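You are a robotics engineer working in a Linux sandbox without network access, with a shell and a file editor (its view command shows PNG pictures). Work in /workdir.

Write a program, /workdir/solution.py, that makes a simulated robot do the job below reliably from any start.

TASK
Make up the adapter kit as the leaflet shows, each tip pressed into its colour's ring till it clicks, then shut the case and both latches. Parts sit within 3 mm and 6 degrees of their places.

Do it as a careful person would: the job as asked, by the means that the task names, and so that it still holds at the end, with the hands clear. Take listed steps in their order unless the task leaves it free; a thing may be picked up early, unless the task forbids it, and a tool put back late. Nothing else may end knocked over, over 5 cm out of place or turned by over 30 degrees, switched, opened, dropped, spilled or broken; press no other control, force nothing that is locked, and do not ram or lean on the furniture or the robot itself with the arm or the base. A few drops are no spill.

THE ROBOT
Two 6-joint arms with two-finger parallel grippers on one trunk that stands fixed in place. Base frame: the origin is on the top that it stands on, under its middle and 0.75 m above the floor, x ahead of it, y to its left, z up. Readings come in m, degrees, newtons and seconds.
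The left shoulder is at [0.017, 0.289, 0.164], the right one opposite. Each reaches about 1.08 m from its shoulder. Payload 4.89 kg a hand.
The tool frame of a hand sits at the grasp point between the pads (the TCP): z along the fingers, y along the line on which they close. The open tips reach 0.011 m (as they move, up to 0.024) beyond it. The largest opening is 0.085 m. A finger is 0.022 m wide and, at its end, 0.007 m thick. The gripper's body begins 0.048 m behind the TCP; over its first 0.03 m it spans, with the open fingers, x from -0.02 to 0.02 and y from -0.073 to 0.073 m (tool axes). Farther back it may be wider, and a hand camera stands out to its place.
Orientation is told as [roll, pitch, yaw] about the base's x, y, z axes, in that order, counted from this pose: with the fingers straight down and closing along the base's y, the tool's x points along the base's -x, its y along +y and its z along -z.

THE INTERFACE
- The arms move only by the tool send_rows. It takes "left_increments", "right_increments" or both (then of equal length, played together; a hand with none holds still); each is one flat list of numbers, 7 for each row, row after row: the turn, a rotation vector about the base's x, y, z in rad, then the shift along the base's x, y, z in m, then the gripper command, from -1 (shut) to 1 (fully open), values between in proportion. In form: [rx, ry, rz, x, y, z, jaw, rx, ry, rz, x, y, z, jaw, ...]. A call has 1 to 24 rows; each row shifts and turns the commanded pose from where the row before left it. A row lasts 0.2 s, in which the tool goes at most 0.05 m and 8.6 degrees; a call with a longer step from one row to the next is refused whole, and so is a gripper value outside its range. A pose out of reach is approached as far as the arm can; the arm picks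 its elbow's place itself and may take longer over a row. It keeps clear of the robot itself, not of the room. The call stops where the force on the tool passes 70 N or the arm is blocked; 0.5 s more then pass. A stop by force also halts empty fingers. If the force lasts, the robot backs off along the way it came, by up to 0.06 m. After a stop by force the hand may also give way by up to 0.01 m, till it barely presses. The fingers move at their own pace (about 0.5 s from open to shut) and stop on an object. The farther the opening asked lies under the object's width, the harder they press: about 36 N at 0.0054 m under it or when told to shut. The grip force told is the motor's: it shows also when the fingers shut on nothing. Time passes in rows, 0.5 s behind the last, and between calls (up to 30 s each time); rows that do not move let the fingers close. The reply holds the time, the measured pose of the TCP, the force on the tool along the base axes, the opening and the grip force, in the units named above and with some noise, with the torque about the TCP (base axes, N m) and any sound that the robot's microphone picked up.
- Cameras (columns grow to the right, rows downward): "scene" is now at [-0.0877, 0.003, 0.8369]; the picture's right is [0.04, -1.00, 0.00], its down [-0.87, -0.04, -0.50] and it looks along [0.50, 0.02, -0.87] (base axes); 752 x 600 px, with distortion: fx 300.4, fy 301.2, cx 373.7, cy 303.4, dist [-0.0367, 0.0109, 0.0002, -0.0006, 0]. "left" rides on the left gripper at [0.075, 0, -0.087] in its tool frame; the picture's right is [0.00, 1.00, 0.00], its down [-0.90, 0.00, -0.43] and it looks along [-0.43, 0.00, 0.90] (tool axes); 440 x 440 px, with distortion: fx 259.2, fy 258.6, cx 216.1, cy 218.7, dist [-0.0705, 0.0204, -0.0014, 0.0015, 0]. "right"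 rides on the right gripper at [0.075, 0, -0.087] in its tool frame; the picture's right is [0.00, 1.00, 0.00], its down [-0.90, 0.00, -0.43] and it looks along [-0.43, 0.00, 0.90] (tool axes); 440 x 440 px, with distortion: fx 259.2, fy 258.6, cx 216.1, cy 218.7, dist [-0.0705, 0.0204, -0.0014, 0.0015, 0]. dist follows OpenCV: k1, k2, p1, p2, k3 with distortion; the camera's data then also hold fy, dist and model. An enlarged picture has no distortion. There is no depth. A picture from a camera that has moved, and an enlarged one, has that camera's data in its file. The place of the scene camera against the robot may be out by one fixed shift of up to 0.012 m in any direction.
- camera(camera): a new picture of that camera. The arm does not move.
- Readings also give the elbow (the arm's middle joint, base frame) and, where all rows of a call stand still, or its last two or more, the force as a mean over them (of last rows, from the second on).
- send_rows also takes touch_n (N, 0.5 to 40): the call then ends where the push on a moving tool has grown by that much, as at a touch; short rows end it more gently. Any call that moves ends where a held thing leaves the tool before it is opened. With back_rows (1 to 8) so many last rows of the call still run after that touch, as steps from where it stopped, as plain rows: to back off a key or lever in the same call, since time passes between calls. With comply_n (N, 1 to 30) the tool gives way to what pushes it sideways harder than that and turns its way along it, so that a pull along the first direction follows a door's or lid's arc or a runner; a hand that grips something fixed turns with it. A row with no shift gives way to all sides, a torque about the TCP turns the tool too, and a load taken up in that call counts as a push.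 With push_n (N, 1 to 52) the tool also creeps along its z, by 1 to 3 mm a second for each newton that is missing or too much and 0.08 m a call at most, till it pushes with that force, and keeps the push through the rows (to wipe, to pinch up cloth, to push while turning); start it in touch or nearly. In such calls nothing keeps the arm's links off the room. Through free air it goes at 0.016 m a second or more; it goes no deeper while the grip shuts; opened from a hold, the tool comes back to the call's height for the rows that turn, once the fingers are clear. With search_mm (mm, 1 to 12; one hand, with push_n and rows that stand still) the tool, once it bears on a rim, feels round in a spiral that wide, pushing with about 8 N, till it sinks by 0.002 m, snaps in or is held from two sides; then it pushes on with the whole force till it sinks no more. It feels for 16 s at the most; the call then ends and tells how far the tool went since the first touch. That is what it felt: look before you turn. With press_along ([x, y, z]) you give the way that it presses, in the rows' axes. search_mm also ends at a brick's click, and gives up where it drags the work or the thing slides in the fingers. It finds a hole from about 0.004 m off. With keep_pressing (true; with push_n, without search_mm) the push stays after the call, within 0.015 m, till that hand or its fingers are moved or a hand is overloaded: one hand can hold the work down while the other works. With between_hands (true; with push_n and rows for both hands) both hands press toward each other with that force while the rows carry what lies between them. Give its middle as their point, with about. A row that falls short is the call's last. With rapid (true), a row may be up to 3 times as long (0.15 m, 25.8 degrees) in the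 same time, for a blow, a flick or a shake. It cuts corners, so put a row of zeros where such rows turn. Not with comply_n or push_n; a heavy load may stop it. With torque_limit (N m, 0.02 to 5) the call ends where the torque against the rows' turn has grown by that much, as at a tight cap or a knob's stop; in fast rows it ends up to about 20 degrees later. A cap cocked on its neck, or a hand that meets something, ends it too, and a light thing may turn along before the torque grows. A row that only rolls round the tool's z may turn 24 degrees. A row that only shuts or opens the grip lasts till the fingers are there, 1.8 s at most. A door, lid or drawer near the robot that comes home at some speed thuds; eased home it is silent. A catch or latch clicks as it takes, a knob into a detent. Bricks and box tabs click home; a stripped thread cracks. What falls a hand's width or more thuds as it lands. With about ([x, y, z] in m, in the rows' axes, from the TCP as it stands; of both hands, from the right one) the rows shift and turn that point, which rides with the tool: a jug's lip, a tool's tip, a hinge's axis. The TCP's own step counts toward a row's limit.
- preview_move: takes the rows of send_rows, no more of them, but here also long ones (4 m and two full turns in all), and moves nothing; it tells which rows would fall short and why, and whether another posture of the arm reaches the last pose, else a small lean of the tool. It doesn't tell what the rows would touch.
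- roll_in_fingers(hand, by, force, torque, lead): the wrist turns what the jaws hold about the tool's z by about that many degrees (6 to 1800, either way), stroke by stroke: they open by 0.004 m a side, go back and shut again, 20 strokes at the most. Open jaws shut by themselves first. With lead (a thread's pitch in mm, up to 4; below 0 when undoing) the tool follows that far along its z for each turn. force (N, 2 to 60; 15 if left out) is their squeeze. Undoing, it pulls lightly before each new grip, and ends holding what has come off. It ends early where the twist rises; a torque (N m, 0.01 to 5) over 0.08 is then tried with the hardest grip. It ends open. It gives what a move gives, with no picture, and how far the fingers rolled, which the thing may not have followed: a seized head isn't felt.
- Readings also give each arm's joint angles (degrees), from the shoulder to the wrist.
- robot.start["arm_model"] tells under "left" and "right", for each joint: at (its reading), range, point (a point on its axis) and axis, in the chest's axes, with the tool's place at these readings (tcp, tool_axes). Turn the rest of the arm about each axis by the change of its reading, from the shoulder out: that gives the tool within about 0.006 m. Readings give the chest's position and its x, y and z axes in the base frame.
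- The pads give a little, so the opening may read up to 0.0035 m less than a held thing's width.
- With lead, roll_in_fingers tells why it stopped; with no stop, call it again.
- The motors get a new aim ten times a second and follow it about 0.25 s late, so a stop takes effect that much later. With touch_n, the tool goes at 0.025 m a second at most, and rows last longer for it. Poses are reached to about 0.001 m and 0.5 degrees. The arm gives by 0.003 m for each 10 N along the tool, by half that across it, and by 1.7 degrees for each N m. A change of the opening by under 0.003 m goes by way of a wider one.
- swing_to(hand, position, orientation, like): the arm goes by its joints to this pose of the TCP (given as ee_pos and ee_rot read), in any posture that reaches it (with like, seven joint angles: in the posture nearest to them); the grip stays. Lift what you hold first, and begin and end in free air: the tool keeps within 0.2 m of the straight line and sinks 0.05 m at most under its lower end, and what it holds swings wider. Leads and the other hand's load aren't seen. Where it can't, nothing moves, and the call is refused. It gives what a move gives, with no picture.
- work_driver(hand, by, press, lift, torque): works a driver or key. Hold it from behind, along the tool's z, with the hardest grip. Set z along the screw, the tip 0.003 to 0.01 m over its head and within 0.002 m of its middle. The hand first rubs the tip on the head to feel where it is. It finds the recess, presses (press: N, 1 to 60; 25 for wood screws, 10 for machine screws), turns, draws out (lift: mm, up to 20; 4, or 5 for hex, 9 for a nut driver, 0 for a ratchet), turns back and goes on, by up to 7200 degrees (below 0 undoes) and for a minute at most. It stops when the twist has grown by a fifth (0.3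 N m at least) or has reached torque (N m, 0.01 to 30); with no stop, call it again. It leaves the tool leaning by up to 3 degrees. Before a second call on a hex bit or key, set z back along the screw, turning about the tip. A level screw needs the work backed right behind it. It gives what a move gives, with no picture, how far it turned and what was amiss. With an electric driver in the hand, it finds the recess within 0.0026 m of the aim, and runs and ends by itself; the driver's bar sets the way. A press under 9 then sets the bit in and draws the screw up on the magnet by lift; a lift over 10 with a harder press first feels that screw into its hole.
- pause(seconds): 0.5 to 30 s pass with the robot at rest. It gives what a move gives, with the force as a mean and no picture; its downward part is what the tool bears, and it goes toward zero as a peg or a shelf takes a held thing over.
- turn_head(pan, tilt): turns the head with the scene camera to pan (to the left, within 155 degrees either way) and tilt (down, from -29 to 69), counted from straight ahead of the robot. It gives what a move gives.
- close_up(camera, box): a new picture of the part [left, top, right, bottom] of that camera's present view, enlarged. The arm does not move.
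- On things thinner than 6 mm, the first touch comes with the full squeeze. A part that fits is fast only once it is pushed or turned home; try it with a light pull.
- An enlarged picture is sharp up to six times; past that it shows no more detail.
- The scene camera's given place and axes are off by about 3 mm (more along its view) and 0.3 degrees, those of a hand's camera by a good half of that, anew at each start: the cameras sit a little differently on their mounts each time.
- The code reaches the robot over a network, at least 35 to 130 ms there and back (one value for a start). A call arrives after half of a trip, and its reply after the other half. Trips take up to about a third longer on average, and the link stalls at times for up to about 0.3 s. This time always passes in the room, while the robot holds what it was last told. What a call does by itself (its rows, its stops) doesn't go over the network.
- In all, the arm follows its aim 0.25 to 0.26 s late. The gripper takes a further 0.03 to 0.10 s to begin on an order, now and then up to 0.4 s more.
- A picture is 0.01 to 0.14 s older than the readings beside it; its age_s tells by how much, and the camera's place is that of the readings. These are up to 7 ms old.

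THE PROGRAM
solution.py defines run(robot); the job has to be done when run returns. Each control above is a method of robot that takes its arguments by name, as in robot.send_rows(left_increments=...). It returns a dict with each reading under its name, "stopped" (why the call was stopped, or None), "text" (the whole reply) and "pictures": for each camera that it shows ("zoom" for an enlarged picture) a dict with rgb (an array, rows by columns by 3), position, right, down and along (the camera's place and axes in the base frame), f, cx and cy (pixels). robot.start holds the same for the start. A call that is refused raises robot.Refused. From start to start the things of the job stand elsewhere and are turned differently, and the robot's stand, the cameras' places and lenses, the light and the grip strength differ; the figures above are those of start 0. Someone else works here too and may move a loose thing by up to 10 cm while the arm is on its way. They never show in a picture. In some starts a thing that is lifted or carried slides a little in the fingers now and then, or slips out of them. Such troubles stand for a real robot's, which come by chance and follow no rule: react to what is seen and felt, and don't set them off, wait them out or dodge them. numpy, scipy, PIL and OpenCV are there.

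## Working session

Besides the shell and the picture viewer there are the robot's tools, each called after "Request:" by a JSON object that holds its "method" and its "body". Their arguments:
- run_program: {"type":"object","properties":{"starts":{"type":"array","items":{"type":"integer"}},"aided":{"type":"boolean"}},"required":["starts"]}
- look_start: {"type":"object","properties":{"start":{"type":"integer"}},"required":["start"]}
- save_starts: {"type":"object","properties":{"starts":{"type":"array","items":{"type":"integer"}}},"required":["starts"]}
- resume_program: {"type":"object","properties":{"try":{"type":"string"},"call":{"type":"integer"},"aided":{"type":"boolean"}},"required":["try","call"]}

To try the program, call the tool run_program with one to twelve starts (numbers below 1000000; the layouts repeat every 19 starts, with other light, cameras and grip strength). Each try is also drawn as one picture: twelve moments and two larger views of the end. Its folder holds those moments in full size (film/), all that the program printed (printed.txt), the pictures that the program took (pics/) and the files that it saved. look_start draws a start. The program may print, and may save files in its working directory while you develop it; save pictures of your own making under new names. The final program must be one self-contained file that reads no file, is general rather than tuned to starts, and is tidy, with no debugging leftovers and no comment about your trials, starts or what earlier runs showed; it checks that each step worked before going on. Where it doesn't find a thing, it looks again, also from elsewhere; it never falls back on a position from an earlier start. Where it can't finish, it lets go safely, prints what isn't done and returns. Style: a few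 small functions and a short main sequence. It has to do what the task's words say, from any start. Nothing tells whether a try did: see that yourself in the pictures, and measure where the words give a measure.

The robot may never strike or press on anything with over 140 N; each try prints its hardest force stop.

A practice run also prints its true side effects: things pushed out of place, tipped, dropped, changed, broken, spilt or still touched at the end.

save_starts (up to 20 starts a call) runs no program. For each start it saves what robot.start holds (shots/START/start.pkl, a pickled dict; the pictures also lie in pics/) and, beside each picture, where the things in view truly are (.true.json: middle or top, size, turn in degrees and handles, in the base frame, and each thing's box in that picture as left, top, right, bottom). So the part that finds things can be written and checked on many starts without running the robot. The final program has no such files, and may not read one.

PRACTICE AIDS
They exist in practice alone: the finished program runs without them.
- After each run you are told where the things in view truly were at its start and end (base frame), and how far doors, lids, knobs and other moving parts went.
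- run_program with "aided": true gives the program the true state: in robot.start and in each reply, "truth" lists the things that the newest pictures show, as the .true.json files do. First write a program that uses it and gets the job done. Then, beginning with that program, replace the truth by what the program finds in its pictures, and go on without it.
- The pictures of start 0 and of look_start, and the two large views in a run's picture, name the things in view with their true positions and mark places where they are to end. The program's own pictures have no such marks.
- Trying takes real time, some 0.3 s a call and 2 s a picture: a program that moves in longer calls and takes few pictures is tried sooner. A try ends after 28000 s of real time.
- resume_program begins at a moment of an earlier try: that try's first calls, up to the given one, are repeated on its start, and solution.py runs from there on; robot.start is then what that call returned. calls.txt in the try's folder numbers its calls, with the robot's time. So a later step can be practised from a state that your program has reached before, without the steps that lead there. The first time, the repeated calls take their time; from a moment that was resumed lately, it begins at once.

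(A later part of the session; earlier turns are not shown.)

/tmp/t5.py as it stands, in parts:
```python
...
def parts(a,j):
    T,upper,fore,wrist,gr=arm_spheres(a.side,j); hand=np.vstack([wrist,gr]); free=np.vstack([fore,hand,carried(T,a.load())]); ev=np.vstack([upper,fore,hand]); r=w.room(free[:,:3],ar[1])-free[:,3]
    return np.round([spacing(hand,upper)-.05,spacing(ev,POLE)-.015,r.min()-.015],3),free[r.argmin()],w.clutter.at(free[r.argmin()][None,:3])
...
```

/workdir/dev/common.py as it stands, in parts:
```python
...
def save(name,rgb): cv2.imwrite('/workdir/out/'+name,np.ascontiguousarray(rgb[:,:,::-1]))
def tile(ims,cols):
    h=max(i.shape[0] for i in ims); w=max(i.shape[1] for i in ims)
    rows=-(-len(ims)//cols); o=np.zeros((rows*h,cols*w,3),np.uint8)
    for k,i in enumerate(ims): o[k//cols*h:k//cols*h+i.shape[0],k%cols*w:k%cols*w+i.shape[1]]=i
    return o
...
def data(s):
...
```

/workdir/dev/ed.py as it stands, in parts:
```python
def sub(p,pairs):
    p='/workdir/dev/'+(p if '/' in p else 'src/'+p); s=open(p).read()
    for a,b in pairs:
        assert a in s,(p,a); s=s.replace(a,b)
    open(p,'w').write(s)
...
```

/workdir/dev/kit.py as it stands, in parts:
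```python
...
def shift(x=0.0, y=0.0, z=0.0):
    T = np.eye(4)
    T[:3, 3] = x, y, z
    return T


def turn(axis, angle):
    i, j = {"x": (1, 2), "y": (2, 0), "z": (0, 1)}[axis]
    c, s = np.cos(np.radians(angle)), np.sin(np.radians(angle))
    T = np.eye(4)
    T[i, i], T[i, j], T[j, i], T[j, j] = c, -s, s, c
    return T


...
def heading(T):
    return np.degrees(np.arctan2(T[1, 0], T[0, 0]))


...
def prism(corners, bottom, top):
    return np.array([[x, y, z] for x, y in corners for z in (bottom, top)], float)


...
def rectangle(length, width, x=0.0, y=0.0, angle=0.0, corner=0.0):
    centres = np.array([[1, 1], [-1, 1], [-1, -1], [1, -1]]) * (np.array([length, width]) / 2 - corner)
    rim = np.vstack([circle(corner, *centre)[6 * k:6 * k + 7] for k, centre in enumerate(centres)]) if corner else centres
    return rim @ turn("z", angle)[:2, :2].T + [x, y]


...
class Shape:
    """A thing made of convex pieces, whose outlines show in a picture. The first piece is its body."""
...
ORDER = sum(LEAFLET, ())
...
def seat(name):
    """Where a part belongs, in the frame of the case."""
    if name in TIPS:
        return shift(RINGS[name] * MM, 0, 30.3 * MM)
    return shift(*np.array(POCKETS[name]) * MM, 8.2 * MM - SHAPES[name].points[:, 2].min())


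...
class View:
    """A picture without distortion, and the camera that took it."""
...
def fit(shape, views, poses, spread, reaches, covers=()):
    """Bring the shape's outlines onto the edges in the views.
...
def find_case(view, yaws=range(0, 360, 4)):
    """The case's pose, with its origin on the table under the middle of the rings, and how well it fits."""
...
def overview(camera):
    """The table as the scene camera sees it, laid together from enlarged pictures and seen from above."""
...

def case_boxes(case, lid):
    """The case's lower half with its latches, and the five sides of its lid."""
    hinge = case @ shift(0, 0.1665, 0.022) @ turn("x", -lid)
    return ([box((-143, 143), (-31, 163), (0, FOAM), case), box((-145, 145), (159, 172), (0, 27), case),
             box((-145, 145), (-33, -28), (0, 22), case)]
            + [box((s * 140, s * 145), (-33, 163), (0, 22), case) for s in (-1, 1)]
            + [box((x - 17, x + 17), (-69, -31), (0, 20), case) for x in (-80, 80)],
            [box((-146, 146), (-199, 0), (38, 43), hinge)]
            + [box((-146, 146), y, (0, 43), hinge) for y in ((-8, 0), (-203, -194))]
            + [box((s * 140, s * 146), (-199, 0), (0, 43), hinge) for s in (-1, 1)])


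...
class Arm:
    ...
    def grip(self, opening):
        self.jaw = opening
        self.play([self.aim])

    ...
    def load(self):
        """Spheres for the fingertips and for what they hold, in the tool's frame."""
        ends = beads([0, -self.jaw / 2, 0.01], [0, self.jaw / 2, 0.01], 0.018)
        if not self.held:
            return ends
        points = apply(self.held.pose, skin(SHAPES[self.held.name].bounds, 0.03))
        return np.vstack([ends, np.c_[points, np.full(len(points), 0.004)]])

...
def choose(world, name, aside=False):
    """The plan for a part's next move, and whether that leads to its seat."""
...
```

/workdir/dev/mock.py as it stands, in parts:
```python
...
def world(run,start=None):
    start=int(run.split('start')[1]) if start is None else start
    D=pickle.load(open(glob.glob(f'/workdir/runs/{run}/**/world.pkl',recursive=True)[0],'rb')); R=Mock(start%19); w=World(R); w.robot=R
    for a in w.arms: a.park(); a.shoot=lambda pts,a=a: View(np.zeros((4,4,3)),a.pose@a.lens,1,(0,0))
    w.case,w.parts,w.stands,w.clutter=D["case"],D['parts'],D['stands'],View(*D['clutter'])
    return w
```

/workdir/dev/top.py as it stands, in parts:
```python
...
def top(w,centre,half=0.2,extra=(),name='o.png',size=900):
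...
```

```bash
cd /workdir/dev; cat replay.py getworld.py sheet2.py calls.py; cat common.py | head -60; ls -la ../runs/031_start11 | head; ls ../runs/031_start11/pics | wc -l
```

```text
"python3 replay.py RUN [own]: replays a recorded run offline with the present solution.py (or the run's own)"
import sys,pickle,glob,cv2,numpy as np
class Diverged(BaseException): pass
class Fake:
    offline=1
    class Refused(Exception): pass
    def __init__(s,run,tol=2e-3,until=None): s.start,s.calls=pickle.load(open(glob.glob(f'/workdir/runs/{run}/**/tape.pkl',recursive=True)[0],'rb')); s.k=0; s.tol=tol; s.until=until
    def __getattr__(s,n):
        def f(**k):
            if s.k>=len(s.calls) or s.k==s.until: raise Diverged('end of tape')
            m,a,r=s.calls[s.k]; s.k+=1
            if m!=n or set(a)!=set(k) or any('incr' in x and np.abs(np.reshape(a[x],(-1,7))[:,:6].sum(0)-np.reshape(k[x],(-1,7))[:,:6].sum(0)).max()>s.tol for x in a): raise Diverged(f'call {s.k}: {m} vs {n}')
            r=dict(r); r['pictures']={c:dict(p,rgb=cv2.imdecode(p['rgb'],1)) for c,p in r['pictures'].items()}; return r
        return f
def load(run,own=True):
    g={'__name__':'sol'}; p=f'/workdir/runs/{run}/solution.py' if own else '/workdir/solution.py'; exec(compile(open(p).read(),p,'exec'),g); return g
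def go(g,run,quiet=False,**k):
    if quiet: g['say']=lambda *a:None
    try: g['run'](Fake(run,**k))
    except Diverged as e: print('stop:',e)
    return g['W'][-1]
if __name__=='__main__': go(load(sys.argv[1],len(sys.argv)>2),sys.argv[1])
"getworld.py RUN UNTIL NAME: save the world of a run at a call as runs/off/NAME/world.pkl"
import sys,pickle,os,replay
run,until,name=sys.argv[1],int(sys.argv[2]),sys.argv[3]
g=replay.load(run); w=replay.go(g,run,quiet=True,until=until); c=w.clutter
os.makedirs(f'/workdir/runs/off/{name}',exist_ok=True)
pickle.dump(dict(case=w.case,parts=w.parts,stands=w.stands,clutter=(c.rgb,c.pose,c.f,c.centre)),open(f'/workdir/runs/off/{name}/world.pkl','wb'))
import sys
from common import *
run=sys.argv[1]; idx=[int(a) for a in sys.argv[4:]]; cols=int(sys.argv[2]); k=float(sys.argv[3])
ims=[]
for i in idx:
    f=glob.glob(f'/workdir/runs/{run}/pics/{i:03d}_*.png')
    if f: im=cv2.resize(u8(cv2.imread(f[0])[:,:,::-1],1.3),None,fx=k,fy=k,interpolation=cv2.INTER_AREA); cv2.putText(im,str(i),(3,16),0,0.6,(255,0,0),2); ims.append(im)
if os.path.exists('/workdir/out/o.png'): os.remove('/workdir/out/o.png')
save('o.png',tile(ims,cols))
"calls.py RUN a b: raw calls"
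import pickle,sys,numpy as np
s,calls=pickle.load(open(f'/workdir/runs/{sys.argv[1]}/tape.pkl','rb'))
for i in range(int(sys.argv[2])-1,min(int(sys.argv[3]),len(calls))):
    n,k,c=calls[i]; a='left' if 'left_increments' in k else 'right'
    if n!='send_rows': print(i+1,n,k); continue
    print(i+1,a[0],{x:(len(b)//7 if 'incr' in x else b) for x,b in k.items()},c.get('time'),'o',c.get(a+'_opening'),c.get(a+'_grasp_force'),c.get(a+'_ee_pos'),c.get(a+'_ee_rot'),'F',c.get(a+'_wrist_force'),'q',c.get(a+'_joint angles'),str(c.get('stopped'))[:70])
    if len(sys.argv)>4: print('   ',' | '.join(l for l in c['text'].splitlines() if not l.startswith(('left_','right_','time','chest','head','truth')))[:600])
import numpy as np, cv2, pickle, json, glob, os
def load_start(s):
    return pickle.load(open(f'/workdir/shots/{s}/start.pkl','rb'))
def truth(s):
    t={}
    for c in ['scene','left','right']:
        for x in json.load(open(f'/workdir/shots/{s}/pics/000_{c}.true.json'))['things']: t[x['name']]=x
    return t
def load_pic(path):
    p=json.load(open(path.replace('.png','.json')))
    for k in ['position','right','down','along','dist']:
        if k in p: p[k]=np.array(p[k])
    p['rgb']=cv2.imread(path)[:,:,::-1].copy()
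    return p
def project(p,P):
    P=np.asarray(P,float)-p['position']
    z=P@p['along']; x=P@p['right']/z; y=P@p['down']/z
    if p.get('dist') is not None:
        k1,k2,p1,p2,k3=p['dist']; r2=x*x+y*y; g=1+k1*r2+k2*r2*r2+k3*r2**3
        x,y=x*g+2*p1*x*y+p2*(r2+2*x*x), y*g+p1*(r2+2*y*y)+2*p2*x*y
    return np.stack([p['f']*x+p['cx'],p.get('fy',p['f'])*y+p['cy']],-1)-0.5
def ortho(p,x0,x1,y0,y1,res,z=0):
    xs=np.arange(x1,x0,-res); ys=np.arange(y1,y0,-res)
    X,Y=np.meshgrid(xs,ys,indexing='ij')
    uv=project(p,np.stack([X,Y,np.full_like(X,z)],-1)).astype(np.float32)
    return cv2.remap(p['rgb'],uv[...,0],uv[...,1],cv2.INTER_CUBIC)
def save(name,rgb): cv2.imwrite('/workdir/out/'+name,np.ascontiguousarray(rgb[:,:,::-1]))
def tile(ims,cols):
    h=max(i.shape[0] for i in ims); w=max(i.shape[1] for i in ims)
    rows=-(-len(ims)//cols); o=np.zeros((rows*h,cols*w,3),np.uint8)
    for k,i in enumerate(ims): o[k//cols*h:k//cols*h+i.shape[0],k%cols*w:k%cols*w+i.shape[1]]=i
    return o
from scipy.spatial.transform import Rotation as Rot
def fix(p,x):
    A=np.stack([p['right'],p['down'],p['along']],1); q=dict(p)
    q['position']=p['position']+A@x[:3]; B=A@Rot.from_rotvec(x[3:6]).as_matrix()
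    q['right'],q['down'],q['along']=B.T; return q
def runpic(r,i): return load_pic(glob.glob(f'/workdir/runs/{r:03d}_*/pics/{i:03d}_*.png')[0])
def plane(p,o,ex,ey,x0,x1,y0,y1,res,gain=1.5,grid=10,lines=True):
    "view on plane o+X ex+Y ey (mm) with a grid"
    xs=np.arange(x0,x1,res); ys=np.arange(y1,y0,-res); X,Y=np.meshgrid(xs,ys)
    P=np.array(o)+X[...,None]*np.array(ex)/1000+Y[...,None]*np.array(ey)/1000
    uv=project(p,P).astype(np.float32)
    im=cv2.remap(p['rgb'],uv[...,0],uv[...,1],cv2.INTER_CUBIC)
    if not grid: return im
    im=np.clip(im*gain,0,255).astype(np.uint8).copy()
    for k in range(int(np.ceil(x0/grid))*grid,int(x1),grid):
        u=int(round((k-x0)/res)); im[::(6 if lines else 9999),u:u+1]=(255,0,0); cv2.putText(im,str(k),(u-8,10),0,0.35,(255,255,0),1)
    for k in range(int(np.ceil(y0/grid))*grid,int(y1),grid):
        v=int(round((y1-k)/res)); im[v:v+1,::(6 if lines else 9999)]=(255,0,0); cv2.putText(im,str(k),(1,v+4),0,0.35,(255,255,0),1)
    return im
def data(s):
    import kit
    f=sorted(glob.glob(f'/workdir/runs/*_start{s}/**/data.pkl',recursive=True))[-1]
    D=pickle.load(open(f,'rb')); out={'truth':D.pop('truth')}; S=load_start(s)
    off={a:np.array(S['pictures'][a]['position'])-S[a+'_ee_pos']-Rot.from_euler('xyz',S[a+'_ee_rot'],degrees=True).apply([-0.075,0,0.0872]) for a in('left','right')}
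    for k,vs in D.items():
        out[k]=[]
        for v in vs:
            w=kit.View(v['rgb'],v['pose'],v['f'],v['centre'],v['covers']); w.side=v.get('side'); out[k].append(w)
total 93388
drwxr-xr-x  4 agent agent     4096 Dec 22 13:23 .
drwxr-xr-x 90 agent agent     4096 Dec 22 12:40 ..
-rw-r--r--  1 agent agent    18546 Jan  1  1970 calls.txt
drwxr-xr-x  2 agent agent     4096 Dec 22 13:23 film
-rw-r--r--  1 agent agent  1285496 Jan  1  1970 film.png
-rw-r--r--  1 agent agent    60652 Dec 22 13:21 log.txt
drwxr-xr-x  2 agent agent    20480 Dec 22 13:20 pics
-rw-r--r--  1 agent agent     1005 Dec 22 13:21 printed.txt
-rw-r--r--  1 agent agent    96713 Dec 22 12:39 solution.py
604
```

```bash
cd /workdir/dev; ls ../runs/031_start11; grep -n "close_up" ../runs/031_start11/calls.txt | awk -F: '$1>214 && $1<256' | cut -c1-150; ls ../runs/031_start11/pics | sed -n '180,184p'; grep "recognise" ../runs/031_start11/log.txt | awk '$1>222 && $1<260' | cut -c1-200
```

```text
calls.txt
film
film.png
log.txt
pics
printed.txt
solution.py
tape.pkl
217:217 426.2 s close_up
218:218 426.3 s close_up
219:219 426.5 s close_up
220:220 426.6 s close_up
221:221 426.8 s close_up
222:222 426.9 s close_up
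224:224 435.1 s close_up
226:226 437.0 s close_up
228:228 438.9 s close_up
230:230 442.4 s close_up
232:232 447.3 s close_up
234:234 452.9 s close_up
236:236 461.0 s close_up
238:238 464.4 s close_up
240:240 478.0 s close_up
242:242 483.4 s close_up
244:244 486.1 s close_up
246:246 498.4 s close_up
248:248 515.1 s close_up
250:250 535.4 s close_up
252:252 560.8 s close_up
254:254 563.4 s close_up
252_zoom.png
253_zoom.json
253_zoom.png
254_zoom.json
254_zoom.png
 232  447 recognise ((EU,US,AU),(_,_),[381.7 47.7 19.0 y0 t0],..) -> ((0.227,EU,[378.6 48.6 13.3 y-8 t9],..),0.072) 
 234  453 recognise ((EU,US,AU),(_,_,_),[381.7 47.7 19.0 y0 t0],..) -> ((0.287,EU,[387.1 44.7 16.3 y178 t91],..),0.067) 6s
 238  464 recognise ((EU,US,AU),(_,_),[307.7 289.7 19.0 y0 t0],..) -> ((0.187,EU,[309.2 285.3 27.7 y163 t36],..),0.025) 8s
 240  478 recognise ((EU,US,AU),(_,_,_),[307.7 289.7 19.0 y0 t0],..) -> ((0.123,EU,[306.0 288.7 18.9 y-15 t51],..),0.08) 3s
 244  486 recognise ((EU,US,AU),(_,_),[325.7 79.7 19.0 y0 t0],..) -> ((0.428,EU,[311.0 77.1 26.3 y-79 t89],..),0.065) 9s
 246  498 recognise ((EU,US,AU),(_,_,_),[311.0 77.1 26.3 y-79 t89],..) -> ((0.403,EU,[311.5 78.4 25.6 y-69 t92],..),0.079) 14s
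 248  515 recognise ((EU,US,AU),(_,_,_,_),[311.5 78.4 25.6 y-69 t92],..) -> ((0.42,EU,[311.8 78.4 26.0 y-69 t92],..),0.027) 18s
 250  535 recognise ((EU,US,AU),..,[311.8 78.4 26.0 y-69 t92],..) -> ((0.402,EU,[311.7 78.3 25.2 y-71 t92],..),0.058) 23s
 254  563 recognise ((EU,US,AU),(_,_),[389.7 263.7 19.0 y0 t0],..) -> ((0.202,EU,[399.2 265.6 10.9 y74 t5],..),0.015) 5s
 257  575 recognise ((EU,US,AU),(_,_,_),[389.7 263.7 19.0 y0 t0],..) -> ((0.15,EU,[398.2 266.8 14.2 y73 t0],..),0.013) 3s
```

```bash
cd /workdir/dev; cat > tapepics.py <<'E'
"tapepics.py RUN cols scale calls..: pictures of these calls -> out/o.png"
import sys,pickle,os,cv2,numpy as np
from common import tile,save
s,calls=pickle.load(open(f'/workdir/runs/{sys.argv[1]}/tape.pkl','rb')); k=float(sys.argv[3]); ims=[]
for i in map(int,sys.argv[4:]):
    for p in calls[i-1][2]['pictures'].values():
        im=cv2.imdecode(p['rgb'],1); im=np.uint8(np.clip(im*1.25,0,255)); f=440*k/im.shape[0]
        im=cv2.resize(im,None,fx=f,fy=f,interpolation=cv2.INTER_AREA); cv2.putText(im,str(i),(3,16),0,0.6,(255,0,0),2); ims.append(im)
if os.path.exists('/workdir/out/o.png'): os.remove('/workdir/out/o.png')
save('o.png',tile(ims,int(sys.argv[2])))
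E
python3 tapepics.py 031_start11 3 0.8 218 242 244 246 248 250
```

```text
(no output)
```

View /workdir/out/o.png

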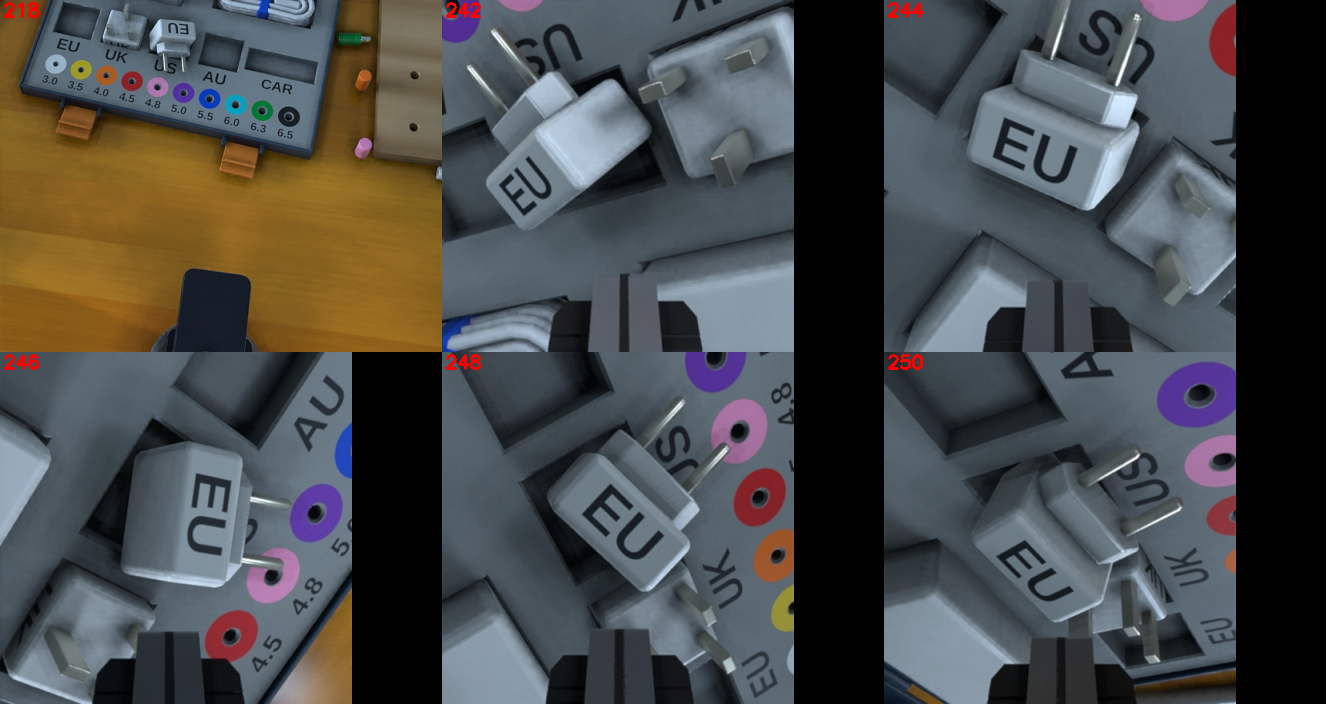

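```bash
cd /workdir/dev; cat top.py mock.py near.py; grep -n "found black\|found green\|make_room\|look_over" ../runs/031_start9/log.txt | cut -c1-170; grep "inspect (_,black" ../runs/031_start9/log.txt | cut -c1-170; python3 - <<'E'
import cv2
from common import *
im=cv2.imread('/workdir/shots/9/pics/000_scene.png')[130:450,130:620,::-1]
save('o.png',cv2.resize(np.uint8(np.clip(im*1.3,0,255)),None,fx=2,fy=2,interpolation=cv2.INTER_CUBIC))
E
```

```text
from mock import *
def top(w,centre,half=0.2,extra=(),name='o.png',size=900):
    im=np.full((size,size,3),255,np.uint8); k=size/2/half
    def px(p): return np.int32(np.c_[size/2-(p[:,1]-centre[1])*k,size/2-(p[:,0]-centre[0])*k])
    g=np.stack(np.meshgrid(centre[0]+half-np.arange(size)/k,centre[1]+half-np.arange(size)/k,[0],indexing='ij'),-1)[:,:,0]
    im[w.clutter.sample(w.clutter.project(g))[...,0]<0]=(255,220,180)
    for c in sorted(corners(w.boxes()),key=lambda c:c[:,2].max()):
        z=c[:,2].max(); cv2.polylines(im,[cv2.convexHull(px(c))],True,(int(min(z*4000,255)),0,int(max(255-z*4000,0))),1)
    for n,p in w.parts.items(): cv2.putText(im,n,tuple(int(x) for x in px(p[None,:3,3])[0]),0,0.4,(0,0,0),1)
    for c in extra: cv2.polylines(im,[cv2.convexHull(px(c))],True,(0,170,0),1)
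    f='/workdir/out/'+name
    if os.path.exists(f): os.remove(f)
    save(name,im)
from common import *
import kit
from kit import *
class Mock:
    def __init__(s,start):
        s.start=load_start(start); s.T={}; s.jaw={}; s.rows=0
        for a in SIDES:
            T=shift(*s.start[a+'_ee_pos']); T[:3,:3]=Rot.from_euler('xyz',s.start[a+'_ee_rot'],degrees=True).as_matrix(); s.T[a]=T@DOWN; s.jaw[a]=0.085
    def camera(s,camera): return s.start
    def send_rows(s,**k):
        r=dict(stopped=None,text='')
        for a in SIDES:
            for row in np.reshape(k.get(a+'_increments',[]),(-1,7)):
                assert np.linalg.norm(row[:3])<np.radians(8.6) and np.linalg.norm(row[3:6])<0.05,row
                s.T[a]=changed(s.T[a],np.r_[row[3:6],row[:3]]); s.jaw[a]=(row[6]+1)*0.0425; s.rows+=1
            r[a+'_ee_pos']=s.T[a][:3,3]; r[a+'_ee_rot']=Rot.from_matrix((s.T[a]@DOWN)[:3,:3]).as_euler('xyz',degrees=True); r[a+'_opening']=s.jaw[a]; r[a+'_wrist_force']=[0,0,0]
        return r
def world(run,start=None):
    start=int(run.split('start')[1]) if start is None else start
    D=pickle.load(open(glob.glob(f'/workdir/runs/{run}/**/world.pkl',recursive=True)[0],'rb')); R=Mock(start%19); w=World(R); w.robot=R
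    for a in w.arms: a.park(); a.shoot=lambda pts,a=a: View(np.zeros((4,4,3)),a.pose@a.lens,1,(0,0))
    w.case,w.parts,w.stands,w.clutter=D["case"],D['parts'],D['stands'],View(*D['clutter'])
    return w
from diag import *
def nearest(w,n,count=25):
    A=Access(w,n,w.parts[n],TAKING); res=[]; G=grips(n); print(np.isfinite(A.leaning).sum())
    for k,sp in np.argwhere(np.isfinite(A.leaning)):
        T=A.poses[sp]@G[k].tool; wd=G[k].width; B=A.near+[BOTTOM]
        def g(T,op):
            s=separations(apply(T,gripper_skin(op)),B); i,j=np.unravel_index(s.argmin(),s.shape); return round(s.min()*1000,1),int(i),np.round(gripper_skin(op)[j]*1000).astype(int).tolist()
        m=min([g(T,wd),g(T,wd+0.005)]+[g(above(T,h),wd+0.005) for h in (0.012,0.03,0.06)])
        res.append((m,k,sp))
    for m,k,sp in sorted(res,reverse=True)[:count]:
        T=A.poses[sp]@G[k].tool; arms=[]
        for arm in w.arms:
            q=[arm_joints(arm.side,x) for x in (T,above(T))]
            if all(x is not None for x in q):
                a,b=[terms(arm,x,arm.other(True),A.boxes) for x in q]; t={x:min(a[x],b[x]) for x in a}; key=min(t,key=t.get); arms.append((arm.side,key,round(t[key]*1000)))
        print(m,round(G[k].cost,1),G[k].width,np.round(T[:3,2],2),round(w.from_clutter(apply(T,gripper_skin(0.02))).min()*1000),arms)
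if __name__=='__main__':
    w=world('off/9',9)
    for m in ORDER[:ORDER.index('green')]: w.parts[m]=w.case@seat(m)
    w.parts['green']=shift(0.395,-0.11,0.006)@turn('z',176+90)@turn('y',90)@shift(z=0.005)
    nearest(w,'green')
1:  11    7 look_over (_) -> None 4s
50: 118  288     found black 0.66 
62: 141  353     found green 0.69 truth-belief [0.2, -0.5, 0.1] tilt 90/90 yaw 176.0/-5
406: 425 1049 look_over (_) -> None 4s
407: 425 1049 make_room (_,_) -> True 40s
425: 441 1114     found green 0.65 truth-belief [-0.4, -0.3, 0.1] tilt 90/90 yaw -2.0/74
452: 455 1172 make_room (_,_) -> False 27s
458: 455 1172 make_room (_,_) -> False 26s
464: 455 1172 make_room (_,_) -> False 27s
470: 455 1172 make_room (_,_) -> False 26s
  83  195 inspect (_,black,[431.9 -217.1 19.0 y120 t0]) -> None 18s
 111  265 inspect (_,black,[364.5 -172.3 19.0 y60 t0]) -> None 6s
 118  288 inspect (_,black,[297.3 -116.3 19.0 y90 t0]) -> (0.663,black,[293.9 -120.3 21.5 y1 t0],..) 
```

View /workdir/out/o.png

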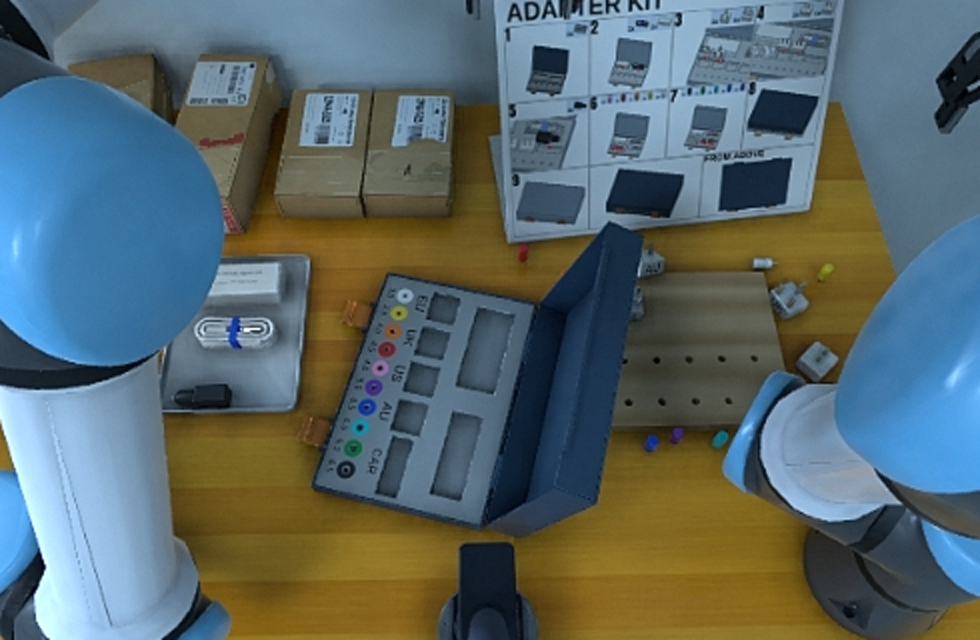

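```bash
cd /workdir/dev; export OMP_NUM_THREADS=1; grep "inspect (_,green" ../runs/031_start9/log.txt | cut -c1-170; grep -n "next_move" ../runs/031_start9/log.txt | cut -c1-150; cat > t1.py <<'E'
from top import *
import time
w=world('off/9',9)
print({n:np.round(p[:3,3]*1000).tolist() for n,p in w.parts.items()}, np.round(w.case[:3,3]*1000), heading(w.case))
w.parts['black']=shift(0.2939,-0.1203,0.0215)
for m in ORDER[:ORDER.index('black')]: w.parts[m]=w.case@seat(m); w.clicked.add(m)
top(w,[0.33,-0.08],0.22,size=700)
for lid in (108,90,80,70,60):
    w.lid=lid
    for n in ('black','green','teal','blue','purple'):
        t=time.time(); p,s=choose(w,n)
        print(lid,n,round(p.cost,1),s,p.arm and (p.arm.side,round(p.grip.cost,1),round(p.pick.cost,1),round(p.put.cost,1)),round(time.time()-t))
E
python3 t1.py
```

```text
 141  353 inspect (_,green,[395.8 -107.2 19.0 y90 t0]) -> (0.692,green,[395.3 -104.5 5.9 y-5 t90],..) 
 441 1114 inspect (_,green,[346.7 -191.1 21.5 y133 t90]) -> (0.646,green,[347.3 -190.7 21.9 y74 t90],..) 
66: 141  353 next_move (_,(lead,brick)) -> (lead,Plan(left 0.6+0.8+1.5 p0 w33 o47),True) 
84: 155  379 next_move (_,(brick)) -> (brick,Plan(left 0.4+0.7+2.0 p0 w46 o60),True) 
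103: 168  402 next_move (_,(UK,EU)) -> (UK,Plan(right 1.2+1.0+1.6 p0 w38 o52),True) 
113: 179  422 next_move (_,(UK,EU)) -> (UK,Plan(right 2.4+1.1+1.5 p20 w38 o52),True) 
130: 193  452 next_move (_,(EU)) -> (EU,Plan(left 3.4+1.8+2.1 p30 w34 o48),True) 
151: 208  487 next_move (_,(US,AU)) -> (US,Plan(left 1.1+0.8+1.6 p0 w34 o48),True) 
174: 228  520 next_move (_,(AU)) -> (AU,Plan(right 1.8+1.8+1.4 p30 w38 o52),False) 4s
189: 245  558 next_move (_,(AU)) -> (AU,Plan(left 3.1+1.0+1.7 p20 w34 o48),True) 
207: 260  594 next_move (_,(car plug)) -> (car plug,Plan(right 1.2+0.8+1.8 p0 w23 o37),True) 
225: 274  622 next_move (_,..) -> (pink,Plan(left 0.8+1.9+0.9 p0 w12 o17),True) 
243: 289  655 next_move (_,(red,orange,yellow,white)) -> (red,Plan(left 0.7+1.0+2.4 p20 w12 o26),True) 
261: 302  675 next_move (_,(orange,yellow,white)) -> (orange,Plan(left 1.7+1.8+1.0 p0 w12 o20),True) 5s
279: 315  700 next_move (_,(yellow,white)) -> (yellow,Plan(right 0.6+0.6+2.3 p0 w12 o26),True) 
301: 336  738 next_move (_,(white)) -> (white,Plan(right 5.0+4.1+1.2 p60 w12 o20),False) 17s
316: 355  795 next_move (_,(white)) -> (white,Plan(right 5.9+3.3+1.7 p30 w12 o26),True) 
337: 371  831 next_move (_,..) -> (teal,Plan(left 0.7+0.9+2.0 p10 w12 o20),True) 39s
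357: 385  889 next_move (_,(black,green,blue,purple)) -> (blue,Plan(right 0.8+1.9+1.1 p0 w12 o17),True) 40s
377: 399  945 next_move (_,(black,green,purple)) -> (purple,Plan(left 0.9+1.3+1.2 p0 w12 o26),True) 35s
400: 413 1003 next_move (_,(black,green)) -> (None,None,False) 97s
414: 425 1049 next_move (_,(black,green)) -> (green,Plan(left 12.2+4.4+2.6 p46 w13 o27),False) 107s
430: 441 1114 next_move (_,(black,green)) -> (green,Plan(left 3.1+2.6+3.2 p45 w12 o26),True) 27s
450: 455 1172 next_move (_,(black)) -> (None,None,False) 77s
456: 455 1172 next_move (_,(black)) -> (None,None,False) 77s
462: 455 1172 next_move (_,(black)) -> (None,None,False) 77s
468: 455 1172 next_move (_,(black)) -> (None,None,False) 79s
{'lead': [356.0, 304.0, 16.0], 'brick': [425.0, 309.0, 19.0], 'UK': [395.0, -391.0, 10.0], 'EU': [383.0, -178.0, 27.0], 'US': [307.0, -409.0, 10.0], 'AU': [451.0, -211.0, 20.0], 'car plug': [270.0, 336.0, 16.0], 'pink': [210.0, -304.0, 22.0], 'red': [465.0, -54.0, 22.0], 'orange': [425.0, -106.0, 22.0], 'yellow': [430.0, -443.0, 22.0], 'white': [454.0, -370.0, 6.0], 'black': [419.0, 246.0, 21.0], 'green': [395.0, -110.0, 11.0], 'teal': [205.0, -270.0, 22.0], 'blue': [201.0, -190.0, 22.0], 'purple': [210.0, -220.0, 22.0]} [290. 127.  -0.] 165.46550639108204
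108 black 28.9 False ('left', np.float64(15.7), np.float64(7.7), np.float64(1.5)) 36
108 green inf False None 15
108 teal 3.5 True ('left', np.float64(0.7), np.float64(0.9), np.float64(2.0)) 3
108 blue 3.7 True ('left', np.float64(0.7), np.float64(1.1), np.float64(2.0)) 3
108 purple 4.0 True ('left', np.float64(0.9), np.float64(2.0), np.float64(1.1)) 5
90 black 3.4 True ('left', np.float64(0.9), np.float64(1.5), np.float64(1.0)) 2
90 green 12.0 True ('right', np.float64(5.8), np.float64(5.3), np.float64(0.8)) 16
90 teal 3.5 True ('left', np.float64(0.7), np.float64(0.9), np.float64(2.0)) 2
90 blue 3.6 True ('right', np.float64(0.7), np.float64(1.0), np.float64(2.0)) 3
90 purple 3.9 True ('right', np.float64(0.9), np.float64(1.9), np.float64(1.1)) 2
80 black 3.7 True ('left', np.float64(0.9), np.float64(1.8), np.float64(1.0)) 1
80 green 6.6 True ('right', np.float64(1.6), np.float64(4.0), np.float64(1.1)) 11
80 teal 3.4 True ('left', np.float64(0.6), np.float64(0.9), np.float64(1.9)) 1
80 blue 3.6 True ('right', np.float64(0.7), np.float64(1.0), np.float64(2.0)) 3
80 purple 3.9 True ('right', np.float64(0.9), np.float64(1.9), np.float64(1.1)) 2
70 black 3.8 True ('right', np.float64(0.8), np.float64(1.4), np.float64(1.5)) 2
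70 green 5.1 True ('right', np.float64(1.2), np.float64(2.8), np.float64(1.2)) 7
70 teal 3.4 True ('left', np.float64(0.6), np.float64(0.9), np.float64(1.9)) 1
70 blue 3.6 True ('left', np.float64(0.7), np.float64(0.9), np.float64(2.0)) 3
70 purple 3.6 True ('left', np.float64(0.9), np.float64(1.7), np.float64(1.0)) 4
60 black 3.8 True ('left', np.float64(0.7), np.float64(1.0), np.float64(2.1)) 2
60 green 3.7 True ('right', np.float64(0.9), np.float64(1.9), np.float64(1.0)) 3
60 teal 3.6 True ('left', np.float64(0.7), np.float64(0.9), np.float64(2.1)) 2
60 blue 3.6 True ('left', np.float64(0.7), np.float64(0.8), np.float64(2.1)) 2
60 purple 3.6 True ('left', np.float64(0.9), np.float64(1.6), np.float64(1.1)) 6
```

View /workdir/out/o.png

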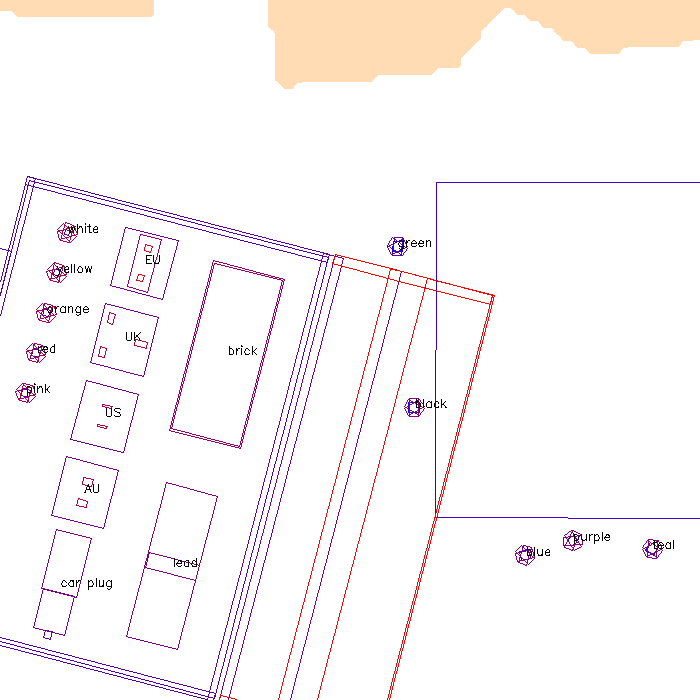

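```bash
cd /workdir/dev; export OMP_NUM_THREADS=1; cat ed.py; sed -n '60,90p' common.py; cat > /tmp/e.py <<'E'
import sys; sys.path.insert(0,'/workdir/dev')
from ed import *
sub('20_kit.py',[("HOLES =","LID = Shape(prism(rectangle(288, 197, 0, -100), 0, 42))\nHOLES =")])
sub('36_survey.py',[('''def case_boxes(case, lid):
    """The case's lower half with its latches, and the five sides of its lid."""
    hinge = case @ shift(0, 0.1665, 0.022) @ turn("x", -lid)
''','''def lid_pose(case, angle):
    return case @ shift(0, 0.1665, 0.022) @ turn("x", -angle)


def find_lid(view, case, believed):
    """The angle by which the lid stands open."""
    def attempt(start):
        (more,), (share,) = fit(LID, [view], lambda u: [lid_pose(case, start + u[0])], [3], (10, 7, 5, 3.5))
        return share, start + more

    share, angle = max(attempt(start) for start in range(0, 120, 4))
    return angle if share > attempt(believed)[0] + 0.1 else believed


def case_boxes(case, lid):
    """The case's lower half with its latches, and the five sides of its lid."""
    hinge = lid_pose(case, lid)
''')])
E
python3 /tmp/e.py; ./build.sh; cat > t1.py <<'E'
from common import *
from kit import *
import kit,time
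for s in range(19):
    D=data(s); tiles=iter(D['scene'])
    class C:
        whole=View(np.zeros((2,2,3)),D['scene'][0].pose,1,(0,0))
        def shoot(s,*a): return next(tiles)
    view=overview(C()); case,sh=find_case(view); t=time.time()
    r=sorted([(round(float(x[1][0]),2),round(a+float(x[0][0]),1)) for a in range(0,120,4) for x in [fit(LID,[view],lambda u:[lid_pose(case,a+u[0])],[3],(10,7,5,3.5))]],reverse=True)
    print(s,round(heading(case)),r[0],next(x for x in r if abs(x[1]-r[0][1])>4),round(time.time()-t,1))
E
python3 t1.py
```

```text
def sub(p,pairs):
    p='/workdir/dev/'+(p if '/' in p else 'src/'+p); s=open(p).read()
    for a,b in pairs:
        assert a in s,(p,a); s=s.replace(a,b)
    open(p,'w').write(s)
def between(p,a,b,new):
    p='/workdir/dev/'+(p if '/' in p else 'src/'+p); s=open(p).read(); i=s.index(a); j=s.index(b,i+1) if b else len(s)
    open(p,'w').write(s[:i]+new+s[j:])
            w=kit.View(v['rgb'],v['pose'],v['f'],v['centre'],v['covers']); w.side=v.get('side'); out[k].append(w)
            if w.side: w.pose=kit.shift(*-off[w.side])@w.pose
    return out
def u8(im,g=1.5): return np.clip(im*g,0,255).astype(np.uint8).copy()
def mosaic(views,res=0.0007):
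    from kit import shift,View
    eye=views[0].eye; pose=shift(*eye); pose[:3,:3]=[[0,-1,0],[-1,0,0],[0,0,-1]]
    W,H=int(1.16/res),int(0.58/res)
    out=View(np.zeros((H,W,3)),pose,eye[2]/res,((0.58-eye[1])/res,(0.66-eye[0])/res))
    v,u=np.mgrid[:H,:W]; P=np.stack([0.66-v*res,0.58-u*res,0*u],-1)
    for b in (-6,0):
      for w in views:
        px=w.project(P); ok=w.inside(px,b); out.rgb[ok]=w.sample(px)[ok]
    return out
def draw(im,shape,pose,view,col=(255,0,255),k=1,pitch=0.0008):
    from kit import outline,apply
    p,n,o=outline(shape,pose,view,pitch)
    for u in (view.project(apply(pose,p))+0.5)*k-0.5:
        x,y=int(round(u[0])),int(round(u[1]))
        if 0<=x<im.shape[1] and 0<=y<im.shape[0]: im[y,x]=col
    return im
def caldata(s,mos=True):
    C=pickle.load(open('/workdir/dev/cal.pkl','rb'))[s]; D=data(s)
    for k,vs in D.items():
        if k not in('truth','scene'):
            for w in vs: w.pose=w.pose@C[w.side]; w.white=C['white_'+w.side]
    if mos: m=mosaic(D['scene']); m.pose=C['scene']; m.white=C['white_scene']; D['mosaic']=m
    D['case']=C['case_right']
    return D
NAME={'white power brick':'brick','tied white lead':'lead','black car plug':'car plug','round pin mains head':'EU','three pin mains head':'UK','flat pin mains head':'US','slant pin mains head':'AU',**{c+' barrel tip':c for c in 'white yellow orange red pink purple blue teal green black'.split()}}
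def paintimg(view):
0 -92 (0.76, 109.6) (0.64, 2.0) 0.1
1 -87 (0.77, 107.1) (0.6, 102.0) 0.1
2 -94 (0.86, 108.2) (0.77, 113.2) 0.1
3 85 (0.74, 107.9) (0.56, 100.3) 0.1
4 -90 (0.61, 106.6) (0.58, 110.9) 0.1
5 -87 (0.69, 106.8) (0.63, 112.5) 0.1
6 -90 (0.51, 104.4) (0.45, 115.0) 0.1
7 -90 (0.51, 104.5) (0.44, 109.9) 0.1
8 -87 (0.83, 107.0) (0.64, 112.8) 0.1
9 165 (0.83, 108.0) (0.52, 97.6) 0.1
10 -88 (0.87, 108.1) (0.62, 102.0) 0.1
11 -96 (0.54, 1.8) (0.38, 109.0) 0.1
12 -91 (0.51, 93.6) (0.5, 109.5) 0.1
13 -87 (0.71, 106.0) (0.59, 111.1) 0.1
14 -90 (0.78, 107.9) (0.66, 92.5) 0.1
15 -90 (0.53, 94.5) (0.49, 110.5) 0.1
16 -90 (0.7, 106.7) (0.57, 101.6) 0.1
17 -90 (0.53, 104.0) (0.47, 110.8) 0.1
18 -90 (0.78, 107.4) (0.67, 101.4) 0.1
```

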